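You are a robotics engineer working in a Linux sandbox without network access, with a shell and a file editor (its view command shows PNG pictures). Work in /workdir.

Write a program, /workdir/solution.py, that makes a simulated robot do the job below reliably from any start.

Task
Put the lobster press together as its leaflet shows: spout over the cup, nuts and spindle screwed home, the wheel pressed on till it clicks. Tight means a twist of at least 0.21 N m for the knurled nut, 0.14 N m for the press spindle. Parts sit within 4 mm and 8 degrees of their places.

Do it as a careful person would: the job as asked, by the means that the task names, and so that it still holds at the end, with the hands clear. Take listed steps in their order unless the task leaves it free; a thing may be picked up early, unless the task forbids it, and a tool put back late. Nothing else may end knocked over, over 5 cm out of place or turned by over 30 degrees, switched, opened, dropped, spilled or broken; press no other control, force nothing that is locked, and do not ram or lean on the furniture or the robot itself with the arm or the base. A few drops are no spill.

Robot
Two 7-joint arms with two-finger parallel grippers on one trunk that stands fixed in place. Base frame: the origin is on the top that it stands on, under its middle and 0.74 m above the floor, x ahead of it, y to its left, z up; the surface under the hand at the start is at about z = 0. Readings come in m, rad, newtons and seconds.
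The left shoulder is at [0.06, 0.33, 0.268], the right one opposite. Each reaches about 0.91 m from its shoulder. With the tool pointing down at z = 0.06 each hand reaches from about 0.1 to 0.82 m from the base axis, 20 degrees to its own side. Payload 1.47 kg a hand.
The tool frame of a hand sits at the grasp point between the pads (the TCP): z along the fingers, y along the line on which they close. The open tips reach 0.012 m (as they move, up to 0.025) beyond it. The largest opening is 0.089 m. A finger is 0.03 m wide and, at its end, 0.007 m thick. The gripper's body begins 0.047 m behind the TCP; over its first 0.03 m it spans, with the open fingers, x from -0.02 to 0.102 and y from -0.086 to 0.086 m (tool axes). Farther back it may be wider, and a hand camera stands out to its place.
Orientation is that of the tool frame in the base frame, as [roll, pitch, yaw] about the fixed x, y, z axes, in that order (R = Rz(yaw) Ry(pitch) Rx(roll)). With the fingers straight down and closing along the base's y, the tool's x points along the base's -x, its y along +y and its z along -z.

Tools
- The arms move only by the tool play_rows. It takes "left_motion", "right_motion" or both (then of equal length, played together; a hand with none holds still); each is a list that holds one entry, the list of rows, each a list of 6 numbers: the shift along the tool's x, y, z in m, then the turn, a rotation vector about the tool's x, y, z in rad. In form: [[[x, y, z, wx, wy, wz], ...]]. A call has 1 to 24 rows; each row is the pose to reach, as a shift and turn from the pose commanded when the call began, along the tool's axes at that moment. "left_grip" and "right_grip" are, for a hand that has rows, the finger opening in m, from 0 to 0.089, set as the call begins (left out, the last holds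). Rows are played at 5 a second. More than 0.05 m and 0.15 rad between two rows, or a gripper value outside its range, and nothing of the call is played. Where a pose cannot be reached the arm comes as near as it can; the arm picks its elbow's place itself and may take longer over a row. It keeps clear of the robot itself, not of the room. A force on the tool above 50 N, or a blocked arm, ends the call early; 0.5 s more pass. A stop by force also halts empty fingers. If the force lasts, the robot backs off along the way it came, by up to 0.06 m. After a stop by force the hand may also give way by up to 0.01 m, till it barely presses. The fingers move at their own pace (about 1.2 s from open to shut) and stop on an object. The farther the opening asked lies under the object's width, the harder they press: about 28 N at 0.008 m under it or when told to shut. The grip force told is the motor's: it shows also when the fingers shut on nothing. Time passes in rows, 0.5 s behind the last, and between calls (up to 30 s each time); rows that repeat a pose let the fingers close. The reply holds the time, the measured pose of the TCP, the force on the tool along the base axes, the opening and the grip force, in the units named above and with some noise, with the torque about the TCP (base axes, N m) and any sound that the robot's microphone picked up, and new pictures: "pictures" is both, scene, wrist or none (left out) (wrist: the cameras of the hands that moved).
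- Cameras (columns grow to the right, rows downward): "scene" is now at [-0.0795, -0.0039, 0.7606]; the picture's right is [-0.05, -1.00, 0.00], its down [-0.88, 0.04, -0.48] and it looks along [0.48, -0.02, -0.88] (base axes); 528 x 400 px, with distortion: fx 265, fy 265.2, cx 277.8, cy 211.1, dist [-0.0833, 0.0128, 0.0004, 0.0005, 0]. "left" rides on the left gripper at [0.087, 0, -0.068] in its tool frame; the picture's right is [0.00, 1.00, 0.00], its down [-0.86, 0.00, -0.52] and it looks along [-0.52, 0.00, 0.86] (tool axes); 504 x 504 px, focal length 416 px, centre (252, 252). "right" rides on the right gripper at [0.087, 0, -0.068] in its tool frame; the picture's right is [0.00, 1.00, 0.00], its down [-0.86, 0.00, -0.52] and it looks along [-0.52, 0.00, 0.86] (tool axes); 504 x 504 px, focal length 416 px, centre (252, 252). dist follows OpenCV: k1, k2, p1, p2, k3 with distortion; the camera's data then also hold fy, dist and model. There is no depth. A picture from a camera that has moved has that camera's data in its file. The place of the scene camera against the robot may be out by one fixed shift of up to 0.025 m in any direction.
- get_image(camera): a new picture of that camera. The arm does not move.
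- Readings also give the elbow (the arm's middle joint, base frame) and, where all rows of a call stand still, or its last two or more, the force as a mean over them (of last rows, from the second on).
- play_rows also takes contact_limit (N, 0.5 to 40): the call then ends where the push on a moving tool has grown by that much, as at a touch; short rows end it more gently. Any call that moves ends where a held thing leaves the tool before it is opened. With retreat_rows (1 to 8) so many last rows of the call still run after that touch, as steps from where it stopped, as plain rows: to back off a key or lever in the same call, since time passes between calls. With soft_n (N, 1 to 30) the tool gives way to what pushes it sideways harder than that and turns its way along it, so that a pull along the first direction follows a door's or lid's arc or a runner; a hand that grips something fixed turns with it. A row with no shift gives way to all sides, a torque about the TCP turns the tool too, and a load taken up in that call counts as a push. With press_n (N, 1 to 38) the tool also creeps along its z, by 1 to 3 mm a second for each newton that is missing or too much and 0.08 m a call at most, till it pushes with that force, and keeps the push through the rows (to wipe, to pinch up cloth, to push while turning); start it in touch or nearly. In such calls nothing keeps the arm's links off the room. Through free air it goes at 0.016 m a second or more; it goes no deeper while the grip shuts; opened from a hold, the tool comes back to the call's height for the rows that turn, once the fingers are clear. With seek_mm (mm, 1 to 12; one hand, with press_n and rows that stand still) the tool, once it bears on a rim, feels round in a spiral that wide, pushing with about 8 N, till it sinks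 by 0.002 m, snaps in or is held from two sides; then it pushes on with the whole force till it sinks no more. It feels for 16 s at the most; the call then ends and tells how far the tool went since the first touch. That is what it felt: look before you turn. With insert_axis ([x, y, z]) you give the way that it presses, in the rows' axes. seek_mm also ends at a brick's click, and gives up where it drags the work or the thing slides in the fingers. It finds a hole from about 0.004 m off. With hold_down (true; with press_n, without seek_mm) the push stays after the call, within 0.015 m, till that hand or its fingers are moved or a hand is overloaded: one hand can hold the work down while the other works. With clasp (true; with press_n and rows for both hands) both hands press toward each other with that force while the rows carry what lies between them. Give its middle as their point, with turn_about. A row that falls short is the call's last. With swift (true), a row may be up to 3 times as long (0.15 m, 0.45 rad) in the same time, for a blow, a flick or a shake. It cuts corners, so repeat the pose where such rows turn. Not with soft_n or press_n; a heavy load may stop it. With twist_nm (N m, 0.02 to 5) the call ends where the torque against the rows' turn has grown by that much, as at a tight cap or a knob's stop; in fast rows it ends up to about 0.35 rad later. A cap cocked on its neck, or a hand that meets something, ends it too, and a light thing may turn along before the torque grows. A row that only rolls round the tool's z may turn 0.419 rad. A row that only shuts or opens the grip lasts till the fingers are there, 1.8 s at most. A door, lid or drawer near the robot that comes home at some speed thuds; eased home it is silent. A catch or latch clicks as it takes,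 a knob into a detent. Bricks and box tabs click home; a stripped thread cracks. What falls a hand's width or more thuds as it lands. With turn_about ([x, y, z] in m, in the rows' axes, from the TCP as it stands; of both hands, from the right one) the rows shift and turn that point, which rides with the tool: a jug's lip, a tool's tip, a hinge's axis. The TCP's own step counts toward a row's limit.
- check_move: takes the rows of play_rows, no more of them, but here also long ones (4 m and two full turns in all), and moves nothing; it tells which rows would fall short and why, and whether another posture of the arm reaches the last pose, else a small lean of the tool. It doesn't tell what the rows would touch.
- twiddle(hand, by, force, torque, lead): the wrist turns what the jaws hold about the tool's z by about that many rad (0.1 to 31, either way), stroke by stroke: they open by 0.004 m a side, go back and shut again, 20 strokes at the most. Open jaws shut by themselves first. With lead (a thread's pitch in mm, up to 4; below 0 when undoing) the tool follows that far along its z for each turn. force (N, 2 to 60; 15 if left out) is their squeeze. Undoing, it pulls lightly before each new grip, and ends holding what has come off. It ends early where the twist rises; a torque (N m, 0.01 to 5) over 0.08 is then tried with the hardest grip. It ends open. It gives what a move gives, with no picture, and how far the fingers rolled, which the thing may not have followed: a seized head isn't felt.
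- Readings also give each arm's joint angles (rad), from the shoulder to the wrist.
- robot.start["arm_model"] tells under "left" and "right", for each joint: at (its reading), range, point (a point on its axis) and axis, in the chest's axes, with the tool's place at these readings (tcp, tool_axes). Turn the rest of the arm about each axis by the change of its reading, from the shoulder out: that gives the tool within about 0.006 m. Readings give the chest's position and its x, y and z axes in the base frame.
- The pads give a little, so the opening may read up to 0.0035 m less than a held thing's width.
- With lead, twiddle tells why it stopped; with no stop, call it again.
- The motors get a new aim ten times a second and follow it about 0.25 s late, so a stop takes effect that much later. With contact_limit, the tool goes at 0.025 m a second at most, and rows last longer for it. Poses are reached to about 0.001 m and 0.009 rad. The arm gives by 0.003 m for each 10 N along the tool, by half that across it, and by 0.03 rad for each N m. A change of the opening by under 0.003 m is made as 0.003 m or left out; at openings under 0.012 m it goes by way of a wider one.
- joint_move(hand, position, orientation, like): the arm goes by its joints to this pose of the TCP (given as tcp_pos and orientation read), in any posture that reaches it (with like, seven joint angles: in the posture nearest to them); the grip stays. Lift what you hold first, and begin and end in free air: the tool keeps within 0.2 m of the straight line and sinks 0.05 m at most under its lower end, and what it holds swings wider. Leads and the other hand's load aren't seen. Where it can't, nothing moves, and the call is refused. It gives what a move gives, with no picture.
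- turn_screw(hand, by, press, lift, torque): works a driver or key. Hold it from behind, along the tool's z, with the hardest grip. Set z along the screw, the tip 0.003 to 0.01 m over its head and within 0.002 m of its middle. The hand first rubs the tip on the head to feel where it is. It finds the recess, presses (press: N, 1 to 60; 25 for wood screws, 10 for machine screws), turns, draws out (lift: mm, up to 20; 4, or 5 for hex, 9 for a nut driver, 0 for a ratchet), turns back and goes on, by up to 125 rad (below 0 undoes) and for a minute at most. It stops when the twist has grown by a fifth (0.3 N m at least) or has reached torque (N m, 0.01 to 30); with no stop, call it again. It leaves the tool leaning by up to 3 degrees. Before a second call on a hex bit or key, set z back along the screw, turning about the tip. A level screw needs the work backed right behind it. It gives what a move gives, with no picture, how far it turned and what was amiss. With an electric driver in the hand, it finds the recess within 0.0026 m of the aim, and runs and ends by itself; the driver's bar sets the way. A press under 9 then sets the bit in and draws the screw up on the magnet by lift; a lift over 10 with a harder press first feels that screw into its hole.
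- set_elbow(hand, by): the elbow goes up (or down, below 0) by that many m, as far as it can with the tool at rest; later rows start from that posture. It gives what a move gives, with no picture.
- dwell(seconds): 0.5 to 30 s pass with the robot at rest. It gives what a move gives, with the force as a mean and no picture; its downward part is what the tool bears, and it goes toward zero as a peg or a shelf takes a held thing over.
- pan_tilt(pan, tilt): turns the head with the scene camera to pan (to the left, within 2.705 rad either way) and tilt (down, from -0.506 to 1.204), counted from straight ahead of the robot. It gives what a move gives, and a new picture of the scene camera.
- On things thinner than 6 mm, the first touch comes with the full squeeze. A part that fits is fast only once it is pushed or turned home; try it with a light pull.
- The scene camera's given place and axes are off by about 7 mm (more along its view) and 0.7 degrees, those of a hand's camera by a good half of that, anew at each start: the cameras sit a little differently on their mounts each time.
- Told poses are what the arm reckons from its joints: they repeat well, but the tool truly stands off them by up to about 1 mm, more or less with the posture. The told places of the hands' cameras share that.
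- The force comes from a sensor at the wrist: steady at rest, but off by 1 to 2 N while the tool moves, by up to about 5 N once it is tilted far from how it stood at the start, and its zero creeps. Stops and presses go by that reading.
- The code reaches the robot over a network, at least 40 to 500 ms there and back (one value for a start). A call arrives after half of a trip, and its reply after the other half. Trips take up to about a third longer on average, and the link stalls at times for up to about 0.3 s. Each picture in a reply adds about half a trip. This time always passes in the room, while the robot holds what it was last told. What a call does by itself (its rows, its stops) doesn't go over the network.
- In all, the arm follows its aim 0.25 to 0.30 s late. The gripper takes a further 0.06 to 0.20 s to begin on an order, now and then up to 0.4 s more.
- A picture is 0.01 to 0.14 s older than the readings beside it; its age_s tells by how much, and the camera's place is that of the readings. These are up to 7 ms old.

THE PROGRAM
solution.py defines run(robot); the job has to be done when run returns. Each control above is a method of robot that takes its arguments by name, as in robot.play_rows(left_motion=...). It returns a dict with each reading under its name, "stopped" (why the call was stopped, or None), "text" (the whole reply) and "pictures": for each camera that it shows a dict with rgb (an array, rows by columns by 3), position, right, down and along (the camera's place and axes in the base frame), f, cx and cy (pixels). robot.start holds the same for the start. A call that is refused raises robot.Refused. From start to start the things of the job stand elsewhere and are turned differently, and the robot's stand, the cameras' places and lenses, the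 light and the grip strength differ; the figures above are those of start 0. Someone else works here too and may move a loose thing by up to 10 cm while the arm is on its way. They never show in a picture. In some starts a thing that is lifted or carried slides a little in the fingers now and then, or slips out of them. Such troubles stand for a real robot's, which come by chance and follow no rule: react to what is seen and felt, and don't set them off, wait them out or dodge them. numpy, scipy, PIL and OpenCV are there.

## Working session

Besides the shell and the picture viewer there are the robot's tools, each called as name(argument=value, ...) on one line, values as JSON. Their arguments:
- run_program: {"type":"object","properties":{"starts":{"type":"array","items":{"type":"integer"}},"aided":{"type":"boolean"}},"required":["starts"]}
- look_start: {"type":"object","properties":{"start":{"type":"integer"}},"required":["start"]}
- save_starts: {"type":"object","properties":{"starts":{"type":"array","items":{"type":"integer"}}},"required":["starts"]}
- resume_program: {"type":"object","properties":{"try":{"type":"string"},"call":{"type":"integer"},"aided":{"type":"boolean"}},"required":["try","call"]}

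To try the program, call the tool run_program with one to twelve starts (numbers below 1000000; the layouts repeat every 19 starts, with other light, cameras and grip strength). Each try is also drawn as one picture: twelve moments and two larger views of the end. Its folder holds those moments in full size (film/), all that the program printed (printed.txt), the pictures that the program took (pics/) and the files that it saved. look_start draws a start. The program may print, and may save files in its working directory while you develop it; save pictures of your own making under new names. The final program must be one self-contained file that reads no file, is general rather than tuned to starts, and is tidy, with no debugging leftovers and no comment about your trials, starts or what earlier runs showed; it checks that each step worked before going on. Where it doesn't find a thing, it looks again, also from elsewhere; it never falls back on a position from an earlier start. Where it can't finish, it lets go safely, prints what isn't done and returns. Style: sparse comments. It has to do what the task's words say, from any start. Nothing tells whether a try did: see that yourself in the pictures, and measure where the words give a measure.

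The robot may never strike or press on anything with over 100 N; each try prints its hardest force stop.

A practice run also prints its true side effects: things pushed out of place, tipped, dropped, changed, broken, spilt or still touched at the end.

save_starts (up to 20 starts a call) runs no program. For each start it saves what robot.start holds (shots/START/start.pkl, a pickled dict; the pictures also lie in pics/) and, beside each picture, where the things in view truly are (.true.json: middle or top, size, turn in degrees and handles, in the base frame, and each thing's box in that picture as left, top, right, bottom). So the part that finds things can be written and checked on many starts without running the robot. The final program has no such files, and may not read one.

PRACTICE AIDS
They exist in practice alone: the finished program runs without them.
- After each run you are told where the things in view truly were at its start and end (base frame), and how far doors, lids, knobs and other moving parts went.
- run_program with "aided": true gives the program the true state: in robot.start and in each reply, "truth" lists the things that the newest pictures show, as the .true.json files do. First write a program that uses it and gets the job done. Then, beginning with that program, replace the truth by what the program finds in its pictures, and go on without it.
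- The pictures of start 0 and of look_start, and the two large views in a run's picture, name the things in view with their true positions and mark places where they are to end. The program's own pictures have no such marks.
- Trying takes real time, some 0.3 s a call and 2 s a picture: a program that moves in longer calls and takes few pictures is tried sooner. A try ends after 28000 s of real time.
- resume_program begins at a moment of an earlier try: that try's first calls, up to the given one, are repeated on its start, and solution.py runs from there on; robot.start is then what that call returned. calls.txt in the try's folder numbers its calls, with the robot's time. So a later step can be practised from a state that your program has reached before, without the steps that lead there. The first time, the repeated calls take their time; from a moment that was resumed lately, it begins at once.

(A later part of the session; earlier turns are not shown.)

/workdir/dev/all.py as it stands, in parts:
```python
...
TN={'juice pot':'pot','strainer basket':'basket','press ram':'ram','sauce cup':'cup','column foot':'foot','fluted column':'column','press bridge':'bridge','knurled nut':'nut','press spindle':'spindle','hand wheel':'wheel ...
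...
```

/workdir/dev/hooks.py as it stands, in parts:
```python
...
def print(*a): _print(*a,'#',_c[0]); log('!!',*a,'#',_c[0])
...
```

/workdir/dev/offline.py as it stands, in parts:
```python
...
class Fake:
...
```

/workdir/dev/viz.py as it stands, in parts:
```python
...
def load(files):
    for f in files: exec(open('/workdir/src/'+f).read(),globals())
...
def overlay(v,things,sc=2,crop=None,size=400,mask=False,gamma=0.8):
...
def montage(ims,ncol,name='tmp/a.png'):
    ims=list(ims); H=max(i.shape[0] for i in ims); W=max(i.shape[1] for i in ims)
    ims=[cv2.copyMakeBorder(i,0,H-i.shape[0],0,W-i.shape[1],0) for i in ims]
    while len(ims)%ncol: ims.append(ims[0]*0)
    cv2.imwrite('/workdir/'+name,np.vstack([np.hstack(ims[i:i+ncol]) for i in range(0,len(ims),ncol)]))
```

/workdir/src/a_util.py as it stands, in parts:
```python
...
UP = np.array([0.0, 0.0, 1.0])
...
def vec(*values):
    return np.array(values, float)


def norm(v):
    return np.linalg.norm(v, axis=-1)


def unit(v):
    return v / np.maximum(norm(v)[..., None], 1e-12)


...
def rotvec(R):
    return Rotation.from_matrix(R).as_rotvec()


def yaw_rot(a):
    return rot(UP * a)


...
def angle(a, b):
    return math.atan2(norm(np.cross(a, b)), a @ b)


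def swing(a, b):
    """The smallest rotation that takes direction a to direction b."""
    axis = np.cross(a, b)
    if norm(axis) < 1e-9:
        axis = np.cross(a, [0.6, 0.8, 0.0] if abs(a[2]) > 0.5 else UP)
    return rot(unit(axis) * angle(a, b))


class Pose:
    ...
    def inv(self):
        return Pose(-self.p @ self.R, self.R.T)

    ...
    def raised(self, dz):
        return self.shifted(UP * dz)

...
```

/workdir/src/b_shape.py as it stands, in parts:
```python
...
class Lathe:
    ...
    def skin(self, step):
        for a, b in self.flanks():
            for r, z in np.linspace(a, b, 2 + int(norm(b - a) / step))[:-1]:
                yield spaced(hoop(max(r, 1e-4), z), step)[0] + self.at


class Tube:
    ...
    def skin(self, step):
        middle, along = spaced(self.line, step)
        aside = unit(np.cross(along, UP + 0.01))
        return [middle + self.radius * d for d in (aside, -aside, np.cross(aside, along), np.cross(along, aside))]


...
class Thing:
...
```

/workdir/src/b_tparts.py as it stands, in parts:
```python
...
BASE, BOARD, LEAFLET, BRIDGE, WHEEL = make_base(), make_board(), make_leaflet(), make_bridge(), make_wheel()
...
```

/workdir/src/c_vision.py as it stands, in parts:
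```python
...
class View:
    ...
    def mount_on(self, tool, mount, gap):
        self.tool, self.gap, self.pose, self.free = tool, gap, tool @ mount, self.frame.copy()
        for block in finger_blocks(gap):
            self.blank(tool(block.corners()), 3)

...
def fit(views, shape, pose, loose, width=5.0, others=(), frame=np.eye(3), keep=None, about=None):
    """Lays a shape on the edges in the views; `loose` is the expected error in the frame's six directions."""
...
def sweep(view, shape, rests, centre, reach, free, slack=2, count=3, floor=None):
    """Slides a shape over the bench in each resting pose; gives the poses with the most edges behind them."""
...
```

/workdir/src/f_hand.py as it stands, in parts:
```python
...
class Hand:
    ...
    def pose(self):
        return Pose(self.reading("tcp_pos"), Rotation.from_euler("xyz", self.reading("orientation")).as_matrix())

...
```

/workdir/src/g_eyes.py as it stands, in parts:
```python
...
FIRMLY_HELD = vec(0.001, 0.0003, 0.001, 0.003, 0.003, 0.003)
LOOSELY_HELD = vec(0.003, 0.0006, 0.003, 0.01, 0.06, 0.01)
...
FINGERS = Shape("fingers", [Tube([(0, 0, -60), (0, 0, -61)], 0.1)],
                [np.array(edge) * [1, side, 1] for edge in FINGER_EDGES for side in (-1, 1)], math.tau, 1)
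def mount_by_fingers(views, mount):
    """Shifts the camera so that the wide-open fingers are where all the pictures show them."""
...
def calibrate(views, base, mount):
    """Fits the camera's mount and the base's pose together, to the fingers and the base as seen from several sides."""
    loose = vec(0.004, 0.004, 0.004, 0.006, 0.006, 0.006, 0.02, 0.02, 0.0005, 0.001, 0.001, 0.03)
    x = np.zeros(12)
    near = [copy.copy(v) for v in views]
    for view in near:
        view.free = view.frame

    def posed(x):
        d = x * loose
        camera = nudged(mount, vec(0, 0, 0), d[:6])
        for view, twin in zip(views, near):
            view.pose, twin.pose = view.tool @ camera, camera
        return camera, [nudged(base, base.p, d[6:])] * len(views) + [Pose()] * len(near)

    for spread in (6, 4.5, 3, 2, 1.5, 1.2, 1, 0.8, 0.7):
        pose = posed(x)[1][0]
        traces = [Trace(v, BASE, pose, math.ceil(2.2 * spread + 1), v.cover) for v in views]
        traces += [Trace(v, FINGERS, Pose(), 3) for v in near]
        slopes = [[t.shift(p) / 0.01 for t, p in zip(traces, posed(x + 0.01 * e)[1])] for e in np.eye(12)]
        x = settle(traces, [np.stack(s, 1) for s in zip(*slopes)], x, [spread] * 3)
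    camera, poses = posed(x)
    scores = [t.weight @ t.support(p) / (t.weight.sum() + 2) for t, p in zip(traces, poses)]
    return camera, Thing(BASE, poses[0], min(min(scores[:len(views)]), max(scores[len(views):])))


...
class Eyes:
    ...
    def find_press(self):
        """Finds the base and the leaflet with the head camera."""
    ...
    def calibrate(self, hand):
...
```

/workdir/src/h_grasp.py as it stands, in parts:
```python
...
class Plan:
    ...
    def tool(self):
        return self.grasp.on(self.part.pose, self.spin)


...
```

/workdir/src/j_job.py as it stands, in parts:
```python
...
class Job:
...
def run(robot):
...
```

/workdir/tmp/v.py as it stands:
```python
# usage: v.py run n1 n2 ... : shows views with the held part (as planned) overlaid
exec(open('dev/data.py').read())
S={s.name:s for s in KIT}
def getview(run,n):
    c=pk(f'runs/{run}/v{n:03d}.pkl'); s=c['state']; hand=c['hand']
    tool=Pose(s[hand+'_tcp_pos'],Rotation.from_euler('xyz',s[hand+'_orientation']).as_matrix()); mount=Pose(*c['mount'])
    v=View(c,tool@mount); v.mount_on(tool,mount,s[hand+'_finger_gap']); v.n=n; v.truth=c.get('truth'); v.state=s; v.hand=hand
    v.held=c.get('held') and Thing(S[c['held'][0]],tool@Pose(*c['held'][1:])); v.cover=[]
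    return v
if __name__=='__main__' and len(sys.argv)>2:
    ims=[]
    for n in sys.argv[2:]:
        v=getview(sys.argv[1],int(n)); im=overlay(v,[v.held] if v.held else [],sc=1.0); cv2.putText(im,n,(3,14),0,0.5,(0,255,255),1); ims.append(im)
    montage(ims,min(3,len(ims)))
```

View /workdir/tmp/a.png

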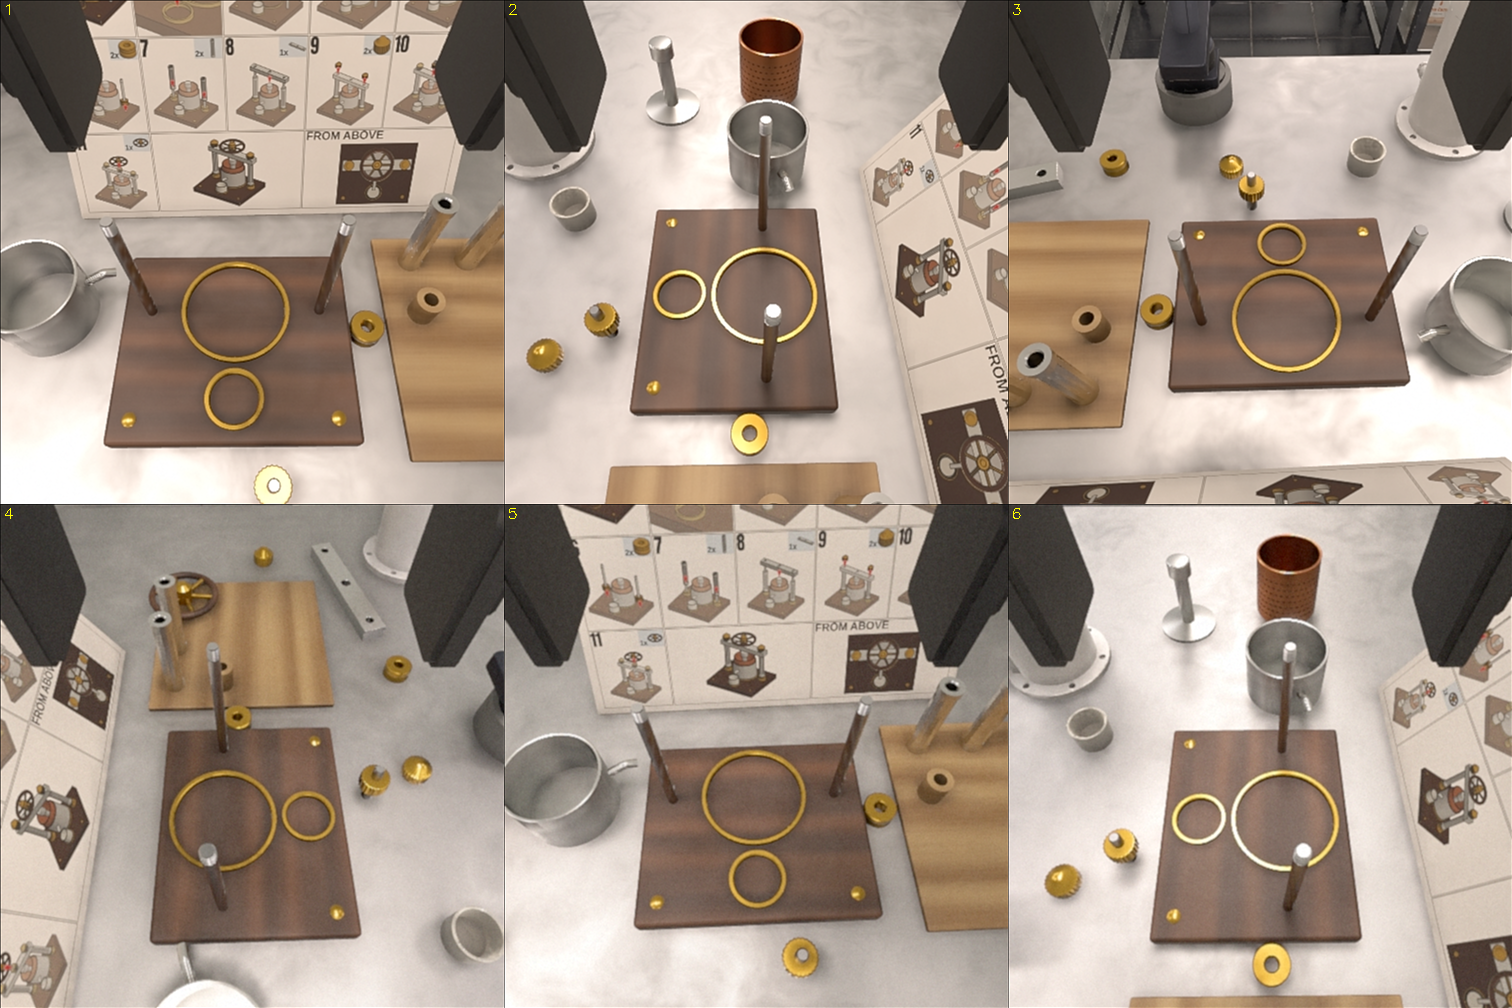

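```bash
cd /workdir && cat > tmp/t18.py <<'E'
import sys; args=sys.argv[1:]; sys.argv=sys.argv[:1]
exec(open('tmp/v.py').read())
def cal(run,ns,base0=None,verbose=True):
    n=int(run.split('start')[1]); r=Fake(n%19); job=Job(r); job.link.call=lambda *a,**k: 1/0; job.eyes.find_press(); world=job.world
    out=[]
    for group in ns:
        views=[getview(run,k) for k in group]; mount0=views[0].tool.inv()@views[0].pose
        for v in views: v.cover=[world.leaflet]
        mount=mount_by_fingers(views,mount0)
        for view in views: view.mount_on(view.tool, mount, view.gap)
        rests = [Pose(R=yaw_rot(world.base.pose.yaw + a)) for a in (-0.04, -0.02, 0, 0.02, 0.04)]
        found = [sweep(v, BASE, rests, world.base.pose.p, 0.07, v.free, slack=4)[0] for v in views]
        print('fingers shift',(mount.p-mount0.p).round(4),[(f.pose.p.round(4),round(f.score,2)) for f in found])
        m2, base = calibrate(views, Pose(np.median([f.pose.p for f in found], 0), world.base.pose.R), mount)
        print(run,views[0].hand,(m2.p-mount0.p).round(4),rotvec(m2.R@mount0.R.T).round(4),base.pose.p.round(4),round(base.pose.yaw,4),round(base.score,3))
        out+=[overlay(v,[base,Thing(FINGERS,v.tool)],sc=1.0) for v in views]
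        world.base.pose=Pose(base.pose.p*[1,1,0],yaw_rot(base.pose.yaw))
    return out
if args: montage(cal(args[0],[[1,2,3],[4,5,6]]),3)
E
python tmp/t18.py 023_start8;  python tmp/t18.py 021_start8 ; python tmp/t18.py 023_start8 >/dev/null
```

```text
fingers shift [-0.0006  0.004   0.0078] [(array([0.3325, 0.1068, 0.    ]), 0.51), (array([0.3352, 0.1041, 0.    ]), 0.55), (array([0.3335, 0.1058, 0.    ]), 0.52)]
023_start8 left [-0.0005  0.0049  0.0084] [-0.0004 -0.0011  0.009 ] [ 0.3351  0.1048 -0.0007] -0.0004 0.881
fingers shift [-0.0011 -0.0025  0.0028] [(array([0.3328, 0.1071, 0.    ]), 0.5), (array([0.3305, 0.1048, 0.    ]), 0.49), (array([0.3373, 0.1026, 0.    ]), 0.52)]
023_start8 right [-0.0009 -0.0026  0.003 ] [-0.0024 -0.0015 -0.0009] [ 0.3353  0.1045 -0.0006] 0.0005 0.412
fingers shift [-0.0006  0.004   0.0078] [(array([0.3325, 0.1068, 0.    ]), 0.51), (array([0.3352, 0.1041, 0.    ]), 0.55), (array([0.3378, 0.1058, 0.    ]), 0.52)]
021_start8 left [-0.0005  0.0048  0.0085] [-0.0011 -0.0022  0.0082] [ 0.335   0.1046 -0.0006] 0.0 0.866
fingers shift [-0.0011 -0.0025  0.0028] [(array([0.3327, 0.1068, 0.    ]), 0.5), (array([0.335 , 0.1046, 0.    ]), 0.5), (array([0.3372, 0.1023, 0.    ]), 0.52)]
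021_start8 right [-0.0009 -0.0024  0.0029] [-0.0016 -0.0011 -0.0001] [ 0.3353  0.105  -0.0008] 0.0007 0.78
```

```bash
cd /workdir && sed -i 's/^    return camera, Thing(BASE, poses\[0\], min(min/    log(np.array(scores))\n&/' src/g_eyes.py && python tmp/t18.py 023_start8; for r in 023_start5 023_start12 023_start16 021_start1 021_start2 021_start4 021_start13 021_start15; do python tmp/t18.py $r | grep -v "^fingers"; done; sed -i '/^    log(np.array(scores))/d' src/g_eyes.py;  python tmp/t18.py 023_start8 >/dev/null
```

```text
fingers shift [-0.0006  0.004   0.0078] [(array([0.3325, 0.1068, 0.    ]), 0.51), (array([0.3352, 0.1041, 0.    ]), 0.55), (array([0.3335, 0.1058, 0.    ]), 0.52)]
[0.9023, 0.8806, 0.9143, 0.9552, 0.9688, 0.9038]
023_start8 left [-0.0005  0.0049  0.0084] [-0.0004 -0.0011  0.009 ] [ 0.3351  0.1048 -0.0007] -0.0004 0.881
fingers shift [-0.0011 -0.0025  0.0028] [(array([0.3328, 0.1071, 0.    ]), 0.5), (array([0.3305, 0.1048, 0.    ]), 0.49), (array([0.3373, 0.1026, 0.    ]), 0.52)]
[0.86, 0.4117, 0.901, 0.9462, 0.9302, 0.963]
023_start8 right [-0.0009 -0.0026  0.003 ] [-0.0024 -0.0015 -0.0009] [ 0.3353  0.1045 -0.0006] 0.0005 0.412
[0.9013, 0.9026, 0.9319, 0.9623, 0.9425, 0.9387]
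023_start5 left [-0.0055 -0.0011  0.0051] [-0.0014  0.0003  0.0031] [ 0.3854 -0.1959 -0.0005] -0.0011 0.901
[0.867, 0.8244, 0.8604, 0.9548, 0.9485, 0.9656]
023_start5 right [ 0.006   0.0029 -0.0064] [-0.0008  0.0039  0.0004] [ 0.3862 -0.1956 -0.    ] 0.0003 0.824
[0.8754, 0.882, 0.9167, 0.9314, 0.9623, 0.8706]
023_start12 left [0.0024 0.001  0.0032] [ 0.0067 -0.0083  0.0041] [0.2862 0.0036 0.0003] -0.0011 0.875
[0.9122, 0.9308, 0.889, 0.9491, 0.8893, 0.953]
023_start12 right [ 0.0078 -0.0023 -0.0049] [ 0.0016 -0.0113 -0.0057] [2.863e-01 4.000e-03 1.000e-04] -0.0012 0.889
[0.8793, 0.8595, 0.9124, 0.9603, 0.9654, 0.9471]
023_start16 left [-0.0011  0.001   0.0047] [ 0.0006 -0.004   0.0039] [ 0.3366 -0.0455  0.    ] 0.0001 0.859
[0.8306, 0.8378, 0.8672, 0.9547, 0.9336, 0.9548]
023_start16 right [ 0.0056  0.0029 -0.005 ] [-0.0003 -0.0038 -0.0068] [ 3.356e-01 -4.550e-02 -2.000e-04] 0.0009 0.831
[0.8908, 0.9202, 0.9265, 0.9542, 0.9564, 0.9429]
021_start1 left [ 0.0012 -0.0022 -0.0012] [-0.0012  0.      0.0011] [3.868e-01 1.031e-01 3.000e-04] 0.0002 0.891
[0.8799, 0.8958, 0.9269, 0.9526, 0.9614, 0.9656]
021_start1 right [-0.003  -0.0025  0.0019] [0.0041 0.0002 0.0004] [3.871e-01 1.043e-01 1.000e-04] -0.0013 0.88
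[0.8538, 0.8525, 0.9071, 0.9132, 0.9378, 0.9545]
021_start2 left [ 0.005   0.0023 -0.0009] [ 0.0066 -0.0011  0.0046] [ 0.3869 -0.1957  0.0006] 0.0007 0.852
[0.924, 0.867, 0.8954, 0.9412, 0.9202, 0.9056]
021_start2 right [-0.0016 -0.004  -0.0002] [-0.0041 -0.0059  0.0047] [ 0.3864 -0.1959  0.0007] 0.0022 0.867
[0.9029, 0.8756, 0.9105, 0.9378, 0.9435, 0.8997]
021_start4 left [-0.0005 -0.0043  0.0027] [0.0029 0.0042 0.0048] [ 3.855e-01 -4.610e-02 -1.000e-04] -0.0016 0.876
[0.8949, 0.877, 0.8614, 0.9229, 0.9214, 0.9536]
021_start4 right [ 0.0035 -0.002  -0.0062] [ 0.0063  0.0036 -0.005 ] [ 0.3862 -0.0463 -0.0007] -0.0001 0.861
[0.9014, 0.9001, 0.9086, 0.9525, 0.9599, 0.9077]
021_start13 left [ 0.0044 -0.0013  0.0017] [ 0.0005 -0.0024  0.0019] [3.858e-01 1.037e-01 2.000e-04] -0.0003 0.9
[0.868, 0.8595, 0.8877, 0.9579, 0.9613, 0.9437]
021_start13 right [0.0023 0.0015 0.003 ] [-0.0064 -0.0013 -0.0024] [ 0.3863  0.1038 -0.0007] 0.0007 0.86
[0.8983, 0.9207, 0.936, 0.9567, 0.9709, 0.9542]
021_start15 left [ 0.0039  0.0047 -0.0062] [ 0.0015 -0.0041  0.0024] [0.3863 0.1038 0.0005] 0.001 0.898
[0.9018, 0.9329, 0.8847, 0.9468, 0.9285, 0.9367]
021_start15 right [-0.005  -0.0003  0.0017] [-0.0038  0.0003  0.0079] [ 0.3873  0.103  -0.0011] 0.0056 0.885
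```

View /workdir/tmp/a.png

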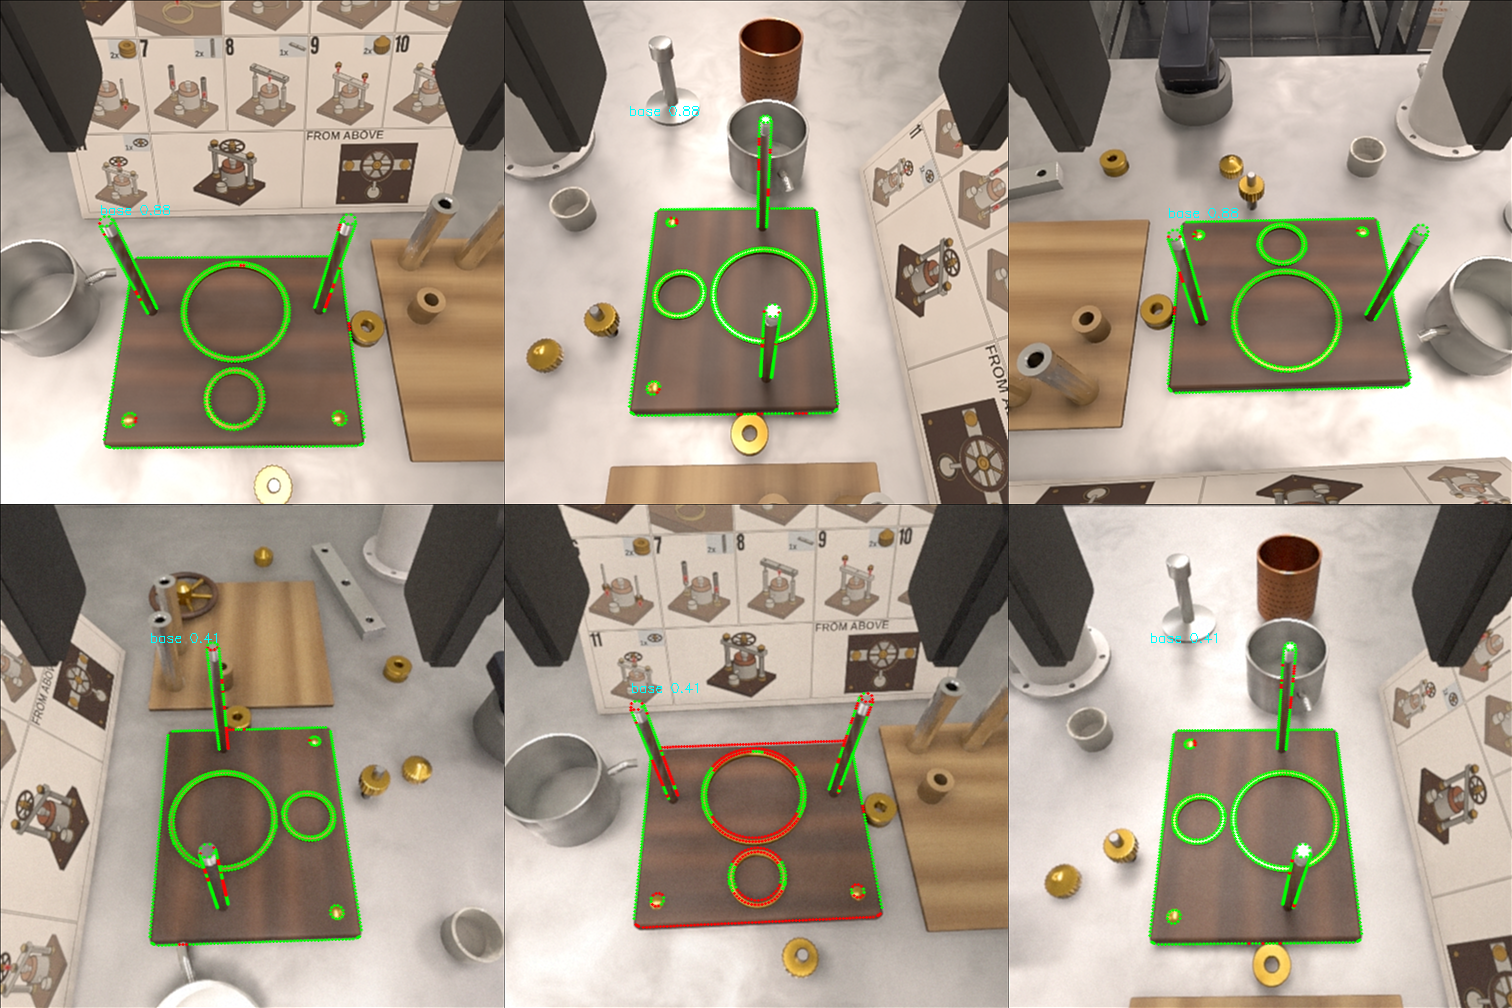

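```bash
cd /workdir && cat runs/023_start8/calls.txt; python - <<'E'
import sys; sys.argv=sys.argv[:1]
exec(open('tmp/v.py').read())
for run in ['023_start8','023_start5']:
  for k in range(1,7):
    c=pk(f'runs/{run}/v{k:03d}.pkl'); v=getview(run,k); print(k,c['call'],c.get('age_s'),v.tool.p.round(4),(rotvec(swing(v.tool.axis,-UP))*1000).round(1),np.round(c['state'][v.hand+'_joint angles'],2),c['state'][v.hand+'_contact_force'])
E
```

```text
1 4.9 s joint_move
2 6.6 s joint_move
3 6.9 s get_image
4 10.0 s joint_move
5 10.3 s get_image
6 13.2 s joint_move
7 13.5 s get_image
8 18.1 s joint_move
9 21.1 s joint_move
10 21.4 s get_image
11 24.6 s joint_move
12 25.0 s get_image
13 31.3 s joint_move
14 31.6 s get_image
15 35.4 s joint_move
1 3 0.042 [0.2613 0.0838 0.3297] [-5.6  2.   0. ] [ 0.89 -0.55  0.    2.25 -0.    1.44 -2.26] [-0.2, 0.2, 0.0]
2 5 0.022 [0.3295 0.0146 0.3296] [-2.   3.6  0. ] [ 0.81 -0.22  0.05  1.98  0.01  1.38 -0.72] [-0.1, 0.4, 0.0]
3 7 0.037 [0.3994 0.0822 0.3301] [-1.6 -2.   0. ] [ 0.56 -0.2   0.06  1.96  0.01  1.38  0.6 ] [-0.1, -0.1, -0.1]
4 10 0.039 [0.3119 0.1743 0.3298] [ 1.9 -1.7  0. ] [ 0.78  0.33  0.42  1.35 -0.13  1.49 -0.35] [0.3, -0.1, 0.0]
5 12 0.048 [0.2407 0.1077 0.3301] [-0.5 -3.   0. ] [ 0.71 -0.02  0.46  1.77  0.01  1.39 -1.93] [0.5, 0.1, -0.1]
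6 14 0.047 [0.3092 0.0355 0.3301] [-2.   0.6  0. ] [ 0.52 -0.14  0.42  1.89  0.06  1.38  2.5 ] [-0.1, 0.0, -0.3]
1 3 0.07 [ 0.3058 -0.1839  0.3295] [-3.6  3.   0. ] [ 0.85  0.35  0.37  1.31 -0.13  1.5  -1.94] [0.2, -0.1, -0.4]
2 5 0.096 [ 0.3783 -0.1148  0.3297] [-0.  -0.4  0. ] [ 0.95  0.24 -0.    1.44  0.    1.45  2.49] [0.0, 0.1, -0.3]
3 7 0.069 [ 0.4445 -0.1859  0.3294] [ 1.5 -4.   0. ] [ 0.92  0.79  0.03  0.59 -0.02  1.76  0.92] [0.1, 0.0, -0.2]
4 10 0.069 [ 0.3592 -0.2643  0.3297] [0.  1.6 0. ] [-0.35 -0.65  0.4   2.27  0.24  1.49  1.53] [-0.1, -0.6, 0.3]
5 12 0.098 [ 0.4298 -0.197   0.3301] [-0.7 -5.   0. ] [-0.1  -0.31  0.37  2.04  0.12  1.4   0.26] [-0.1, 0.2, -0.1]
6 14 0.094 [ 0.3624 -0.1271  0.3295] [ 4.  -0.7  0. ] [ 0.09 -0.43  0.4   2.13  0.16  1.42 -1.11] [0.4, -0.3, 0.1]
```

```bash
cd /workdir && grep -h "left the tool" runs/0{18,19,20,21,23}*/log.txt | cut -c1-120; cat > tmp/t19.py <<'E'
import sys; args=sys.argv[1:]; sys.argv=sys.argv[:1]
exec(open('tmp/v.py').read())
def cases(pattern):
    for d in sorted(glob.glob('runs/'+pattern)):
        for f in sorted(glob.glob(d+'/v*.pkl')):
            c=pk(f)
            if c.get('held') and c.get('truth'):
                v=getview(d[5:],int(f[-7:-4])); sh=v.held.shape; T=[t for t in v.truth if TN.get(t['name']) is sh]
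                if not T: continue
                mid=(sh.skin.min(0)+sh.skin.max(0))/2; t=min(T,key=lambda t:norm(vec(*t['centre'])-v.held.pose(mid)))
                yield d[5:],v,mid,t
out=[]
for run,v,mid,t in cases(args[0]):
    shape,tool,expected=v.held.shape,v.tool,v.held.pose; pinch=tool((0,0,0.017)); true=vec(*t['centre'])
    y=tool.R[:,1]; F=np.array([unit(np.cross(y,UP)),y,np.cross(unit(np.cross(y,UP)),y)]).T
    sunk=max((fit([v],shape,expected.raised(-dz),vec(0.0005,0.0003,0.002,0.003,0.003,0.003),3,frame=F,about=pinch) for dz in (0,0.003,0.006)),key=lambda t:t.evidence)
    firm=fit([v],shape,expected,FIRMLY_HELD,4,frame=tool.R,about=pinch)
    slid=max((fit([v],shape,s.pose,LOOSELY_HELD,5,frame=tool.R,about=pinch) for s in (firm,sunk)),key=lambda t:t.evidence)
    e=lambda p:((true-p(mid))@F*1000).round(1)
    out.append((run,v.n,shape.name,round(angle(tool.axis,-UP),1),e(expected),e(firm.pose),e(sunk.pose),e(slid.pose),[(round(x.score,2),round(x.evidence)) for x in (firm,sunk,slid)],t['tilt'],round(math.degrees(slid.tilt),1)))
pickle.dump(out,open(args[1],'wb'))
E
(python tmp/t19.py '021_*' tmp/b1.pkl & python tmp/t19.py '02[03]_*' tmp/b2.pkl; wait); python - <<'E'
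import pickle,numpy as np
out=pickle.load(open('tmp/b1.pkl','rb'))+pickle.load(open('tmp/b2.pkl','rb'))
for name in dict.fromkeys(o[2] for o in out):
    E=np.array([o[4:8] for o in out if o[2]==name]); print(name,len(E),'mean',E.mean(0).round(1).tolist(),'sd',E.std(0).round(1).tolist())
for o in out:
    if np.abs(o[4]).max()>2.2 or np.abs(o[6]).max()>2.2: print(*o[:4],*[x.tolist() for x in o[4:8]],[(float(a),b) for a,b in o[8]],*o[9:])
E
```

```text
  call 141 play_rows t 386.7 stopped in row 17 (right hand): the held thing left the tool; the commanded pose is now the
  call 338 play_rows t 1088.3 stopped in row 6 (right hand): the held thing left the tool; the commanded pose is now the
  call 85 play_rows t 275.2 stopped in row 6 (left hand): the held thing left the tool; the commanded pose is now the me
  call 455 play_rows t 1281.5 stopped in row 6 (right hand): the held thing left the tool; the commanded pose is now the
cup 13 mean [[0.3, -0.1, 0.9], [0.2, -0.0, 1.3], [0.3, -0.0, 1.2], [0.1, -0.0, 1.2]] sd [[0.5, 0.4, 0.6], [0.6, 0.4, 0.6], [0.4, 0.4, 0.5], [0.5, 0.4, 0.5]]
pot 13 mean [[0.7, 0.3, -0.1], [0.7, 0.6, 0.3], [0.7, 0.6, 0.3], [0.8, 0.6, 0.2]] sd [[0.9, 1.3, 0.4], [0.6, 1.6, 0.5], [0.6, 1.6, 0.5], [0.6, 1.7, 0.5]]
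basket 13 mean [[0.2, -0.2, 0.1], [0.4, -0.1, 0.1], [0.4, -0.1, 0.3], [0.4, -0.1, 0.2]] sd [[0.6, 0.6, 1.0], [0.5, 0.5, 0.6], [0.4, 0.5, 0.4], [0.4, 0.5, 0.4]]
ram 12 mean [[0.1, -0.1, -0.4], [0.5, -0.0, -0.5], [0.4, -0.0, -0.4], [0.6, -0.0, -0.6]] sd [[0.5, 0.5, 0.7], [0.6, 0.5, 0.4], [0.5, 0.5, 0.4], [0.6, 0.5, 0.4]]
foot 36 mean [[-0.2, -0.1, 0.0], [-0.2, -0.1, 0.1], [-0.2, -0.1, 0.2], [-0.1, -0.1, 0.2]] sd [[0.7, 0.4, 0.8], [0.7, 0.4, 0.7], [0.6, 0.4, 0.5], [0.6, 0.4, 0.5]]
column 22 mean [[0.1, 0.0, 0.3], [0.3, -0.0, 0.3], [0.2, -0.0, 0.4], [0.4, -0.0, 0.2]] sd [[0.6, 0.5, 0.6], [0.5, 0.4, 0.7], [0.5, 0.4, 0.7], [0.5, 0.4, 0.7]]
bridge 16 mean [[0.2, -0.1, -0.0], [0.2, -0.1, 0.0], [0.2, -0.1, 0.3], [0.2, -0.1, 0.2]] sd [[0.6, 0.4, 1.1], [0.6, 0.4, 0.7], [0.6, 0.4, 0.3], [0.7, 0.4, 0.4]]
nut 18 mean [[0.2, 0.1, 0.4], [0.2, 0.1, 0.5], [0.1, 0.1, 0.6], [0.1, 0.1, 0.7]] sd [[0.6, 0.5, 0.5], [0.5, 0.5, 0.5], [0.5, 0.5, 0.5], [0.7, 0.5, 0.6]]
spindle 8 mean [[-0.0, 0.2, 0.0], [-0.2, 0.2, 0.3], [-0.1, 0.2, 0.7], [-0.4, 0.2, 0.9]] sd [[0.8, 0.4, 1.0], [0.5, 0.4, 0.8], [0.6, 0.4, 1.0], [0.5, 0.5, 0.9]]
wheel 8 mean [[0.2, 0.1, 0.0], [0.1, 0.2, 0.0], [0.2, 0.1, 0.7], [0.2, 0.1, 0.7]] sd [[0.5, 0.3, 1.9], [0.4, 0.4, 1.9], [0.5, 0.3, 0.7], [0.5, 0.3, 0.7]]
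021_start1 17 pot 0.0 [2.1, -2.3, -0.3] [1.8, -2.0, -0.0] [1.8, -2.0, -0.0] [1.9, -1.9, -0.1] [(0.7, 31), (0.7, 31), (0.72, 34)] 0 0.3
021_start1 66 spindle 1.0 [0.1, 0.2, -1.0] [0.3, 0.2, -0.6] [1.0, 0.2, 2.5] [0.8, 0.1, 1.9] [(0.6, 14), (0.63, 17), (0.63, 17)] 1 0.1
021_start15 14 cup 0.0 [0.4, -0.4, 1.6] [0.5, -0.3, 2.3] [0.4, -0.3, 2.3] [0.2, -0.3, 2.5] [(0.69, 34), (0.69, 34), (0.73, 41)] 0 1.3
021_start15 77 wheel 0.0 [0.2, 0.2, 2.2] [-0.1, 0.2, 2.4] [-0.1, 0.2, 2.4] [-0.1, 0.3, 2.3] [(0.7, 66), (0.7, 66), (0.72, 71)] 0 0.2
021_start16 49 bridge 0.6 [0.3, 0.3, -4.0] [0.5, 0.3, -2.3] [0.1, 0.3, 0.7] [-0.2, 0.3, -0.2] [(0.23, -29), (0.49, 6), (0.72, 39)] 1 1.5
021_start4 30 basket 0.0 [1.0, -0.6, -3.2] [1.1, -0.6, -1.6] [0.7, -0.6, -0.2] [0.7, -0.6, -0.2] [(0.55, 22), (0.77, 74), (0.77, 74)] 1 0.5
021_start4 34 ram 0.0 [0.4, -0.1, -2.6] [1.0, -0.4, -0.3] [0.8, -0.4, -0.1] [1.1, -0.4, -0.5] [(0.78, 68), (0.77, 67), (0.79, 71)] 0 0.6
023_start16 36 foot 0.4 [0.9, -0.3, -3.6] [1.3, -0.3, -1.7] [1.1, -0.3, -1.2] [0.8, -0.3, -0.8] [(0.71, 42), (0.72, 43), (0.85, 63)] 2 2.1
023_start16 82 wheel 0.6 [-0.2, 0.2, -4.8] [0.1, 0.6, -4.7] [0.8, 0.3, 0.8] [1.0, 0.2, 0.7] [(0.21, -61), (0.64, 55), (0.68, 66)] 0 0.4grep: runs/018*/log.txt: No such file or directory
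```

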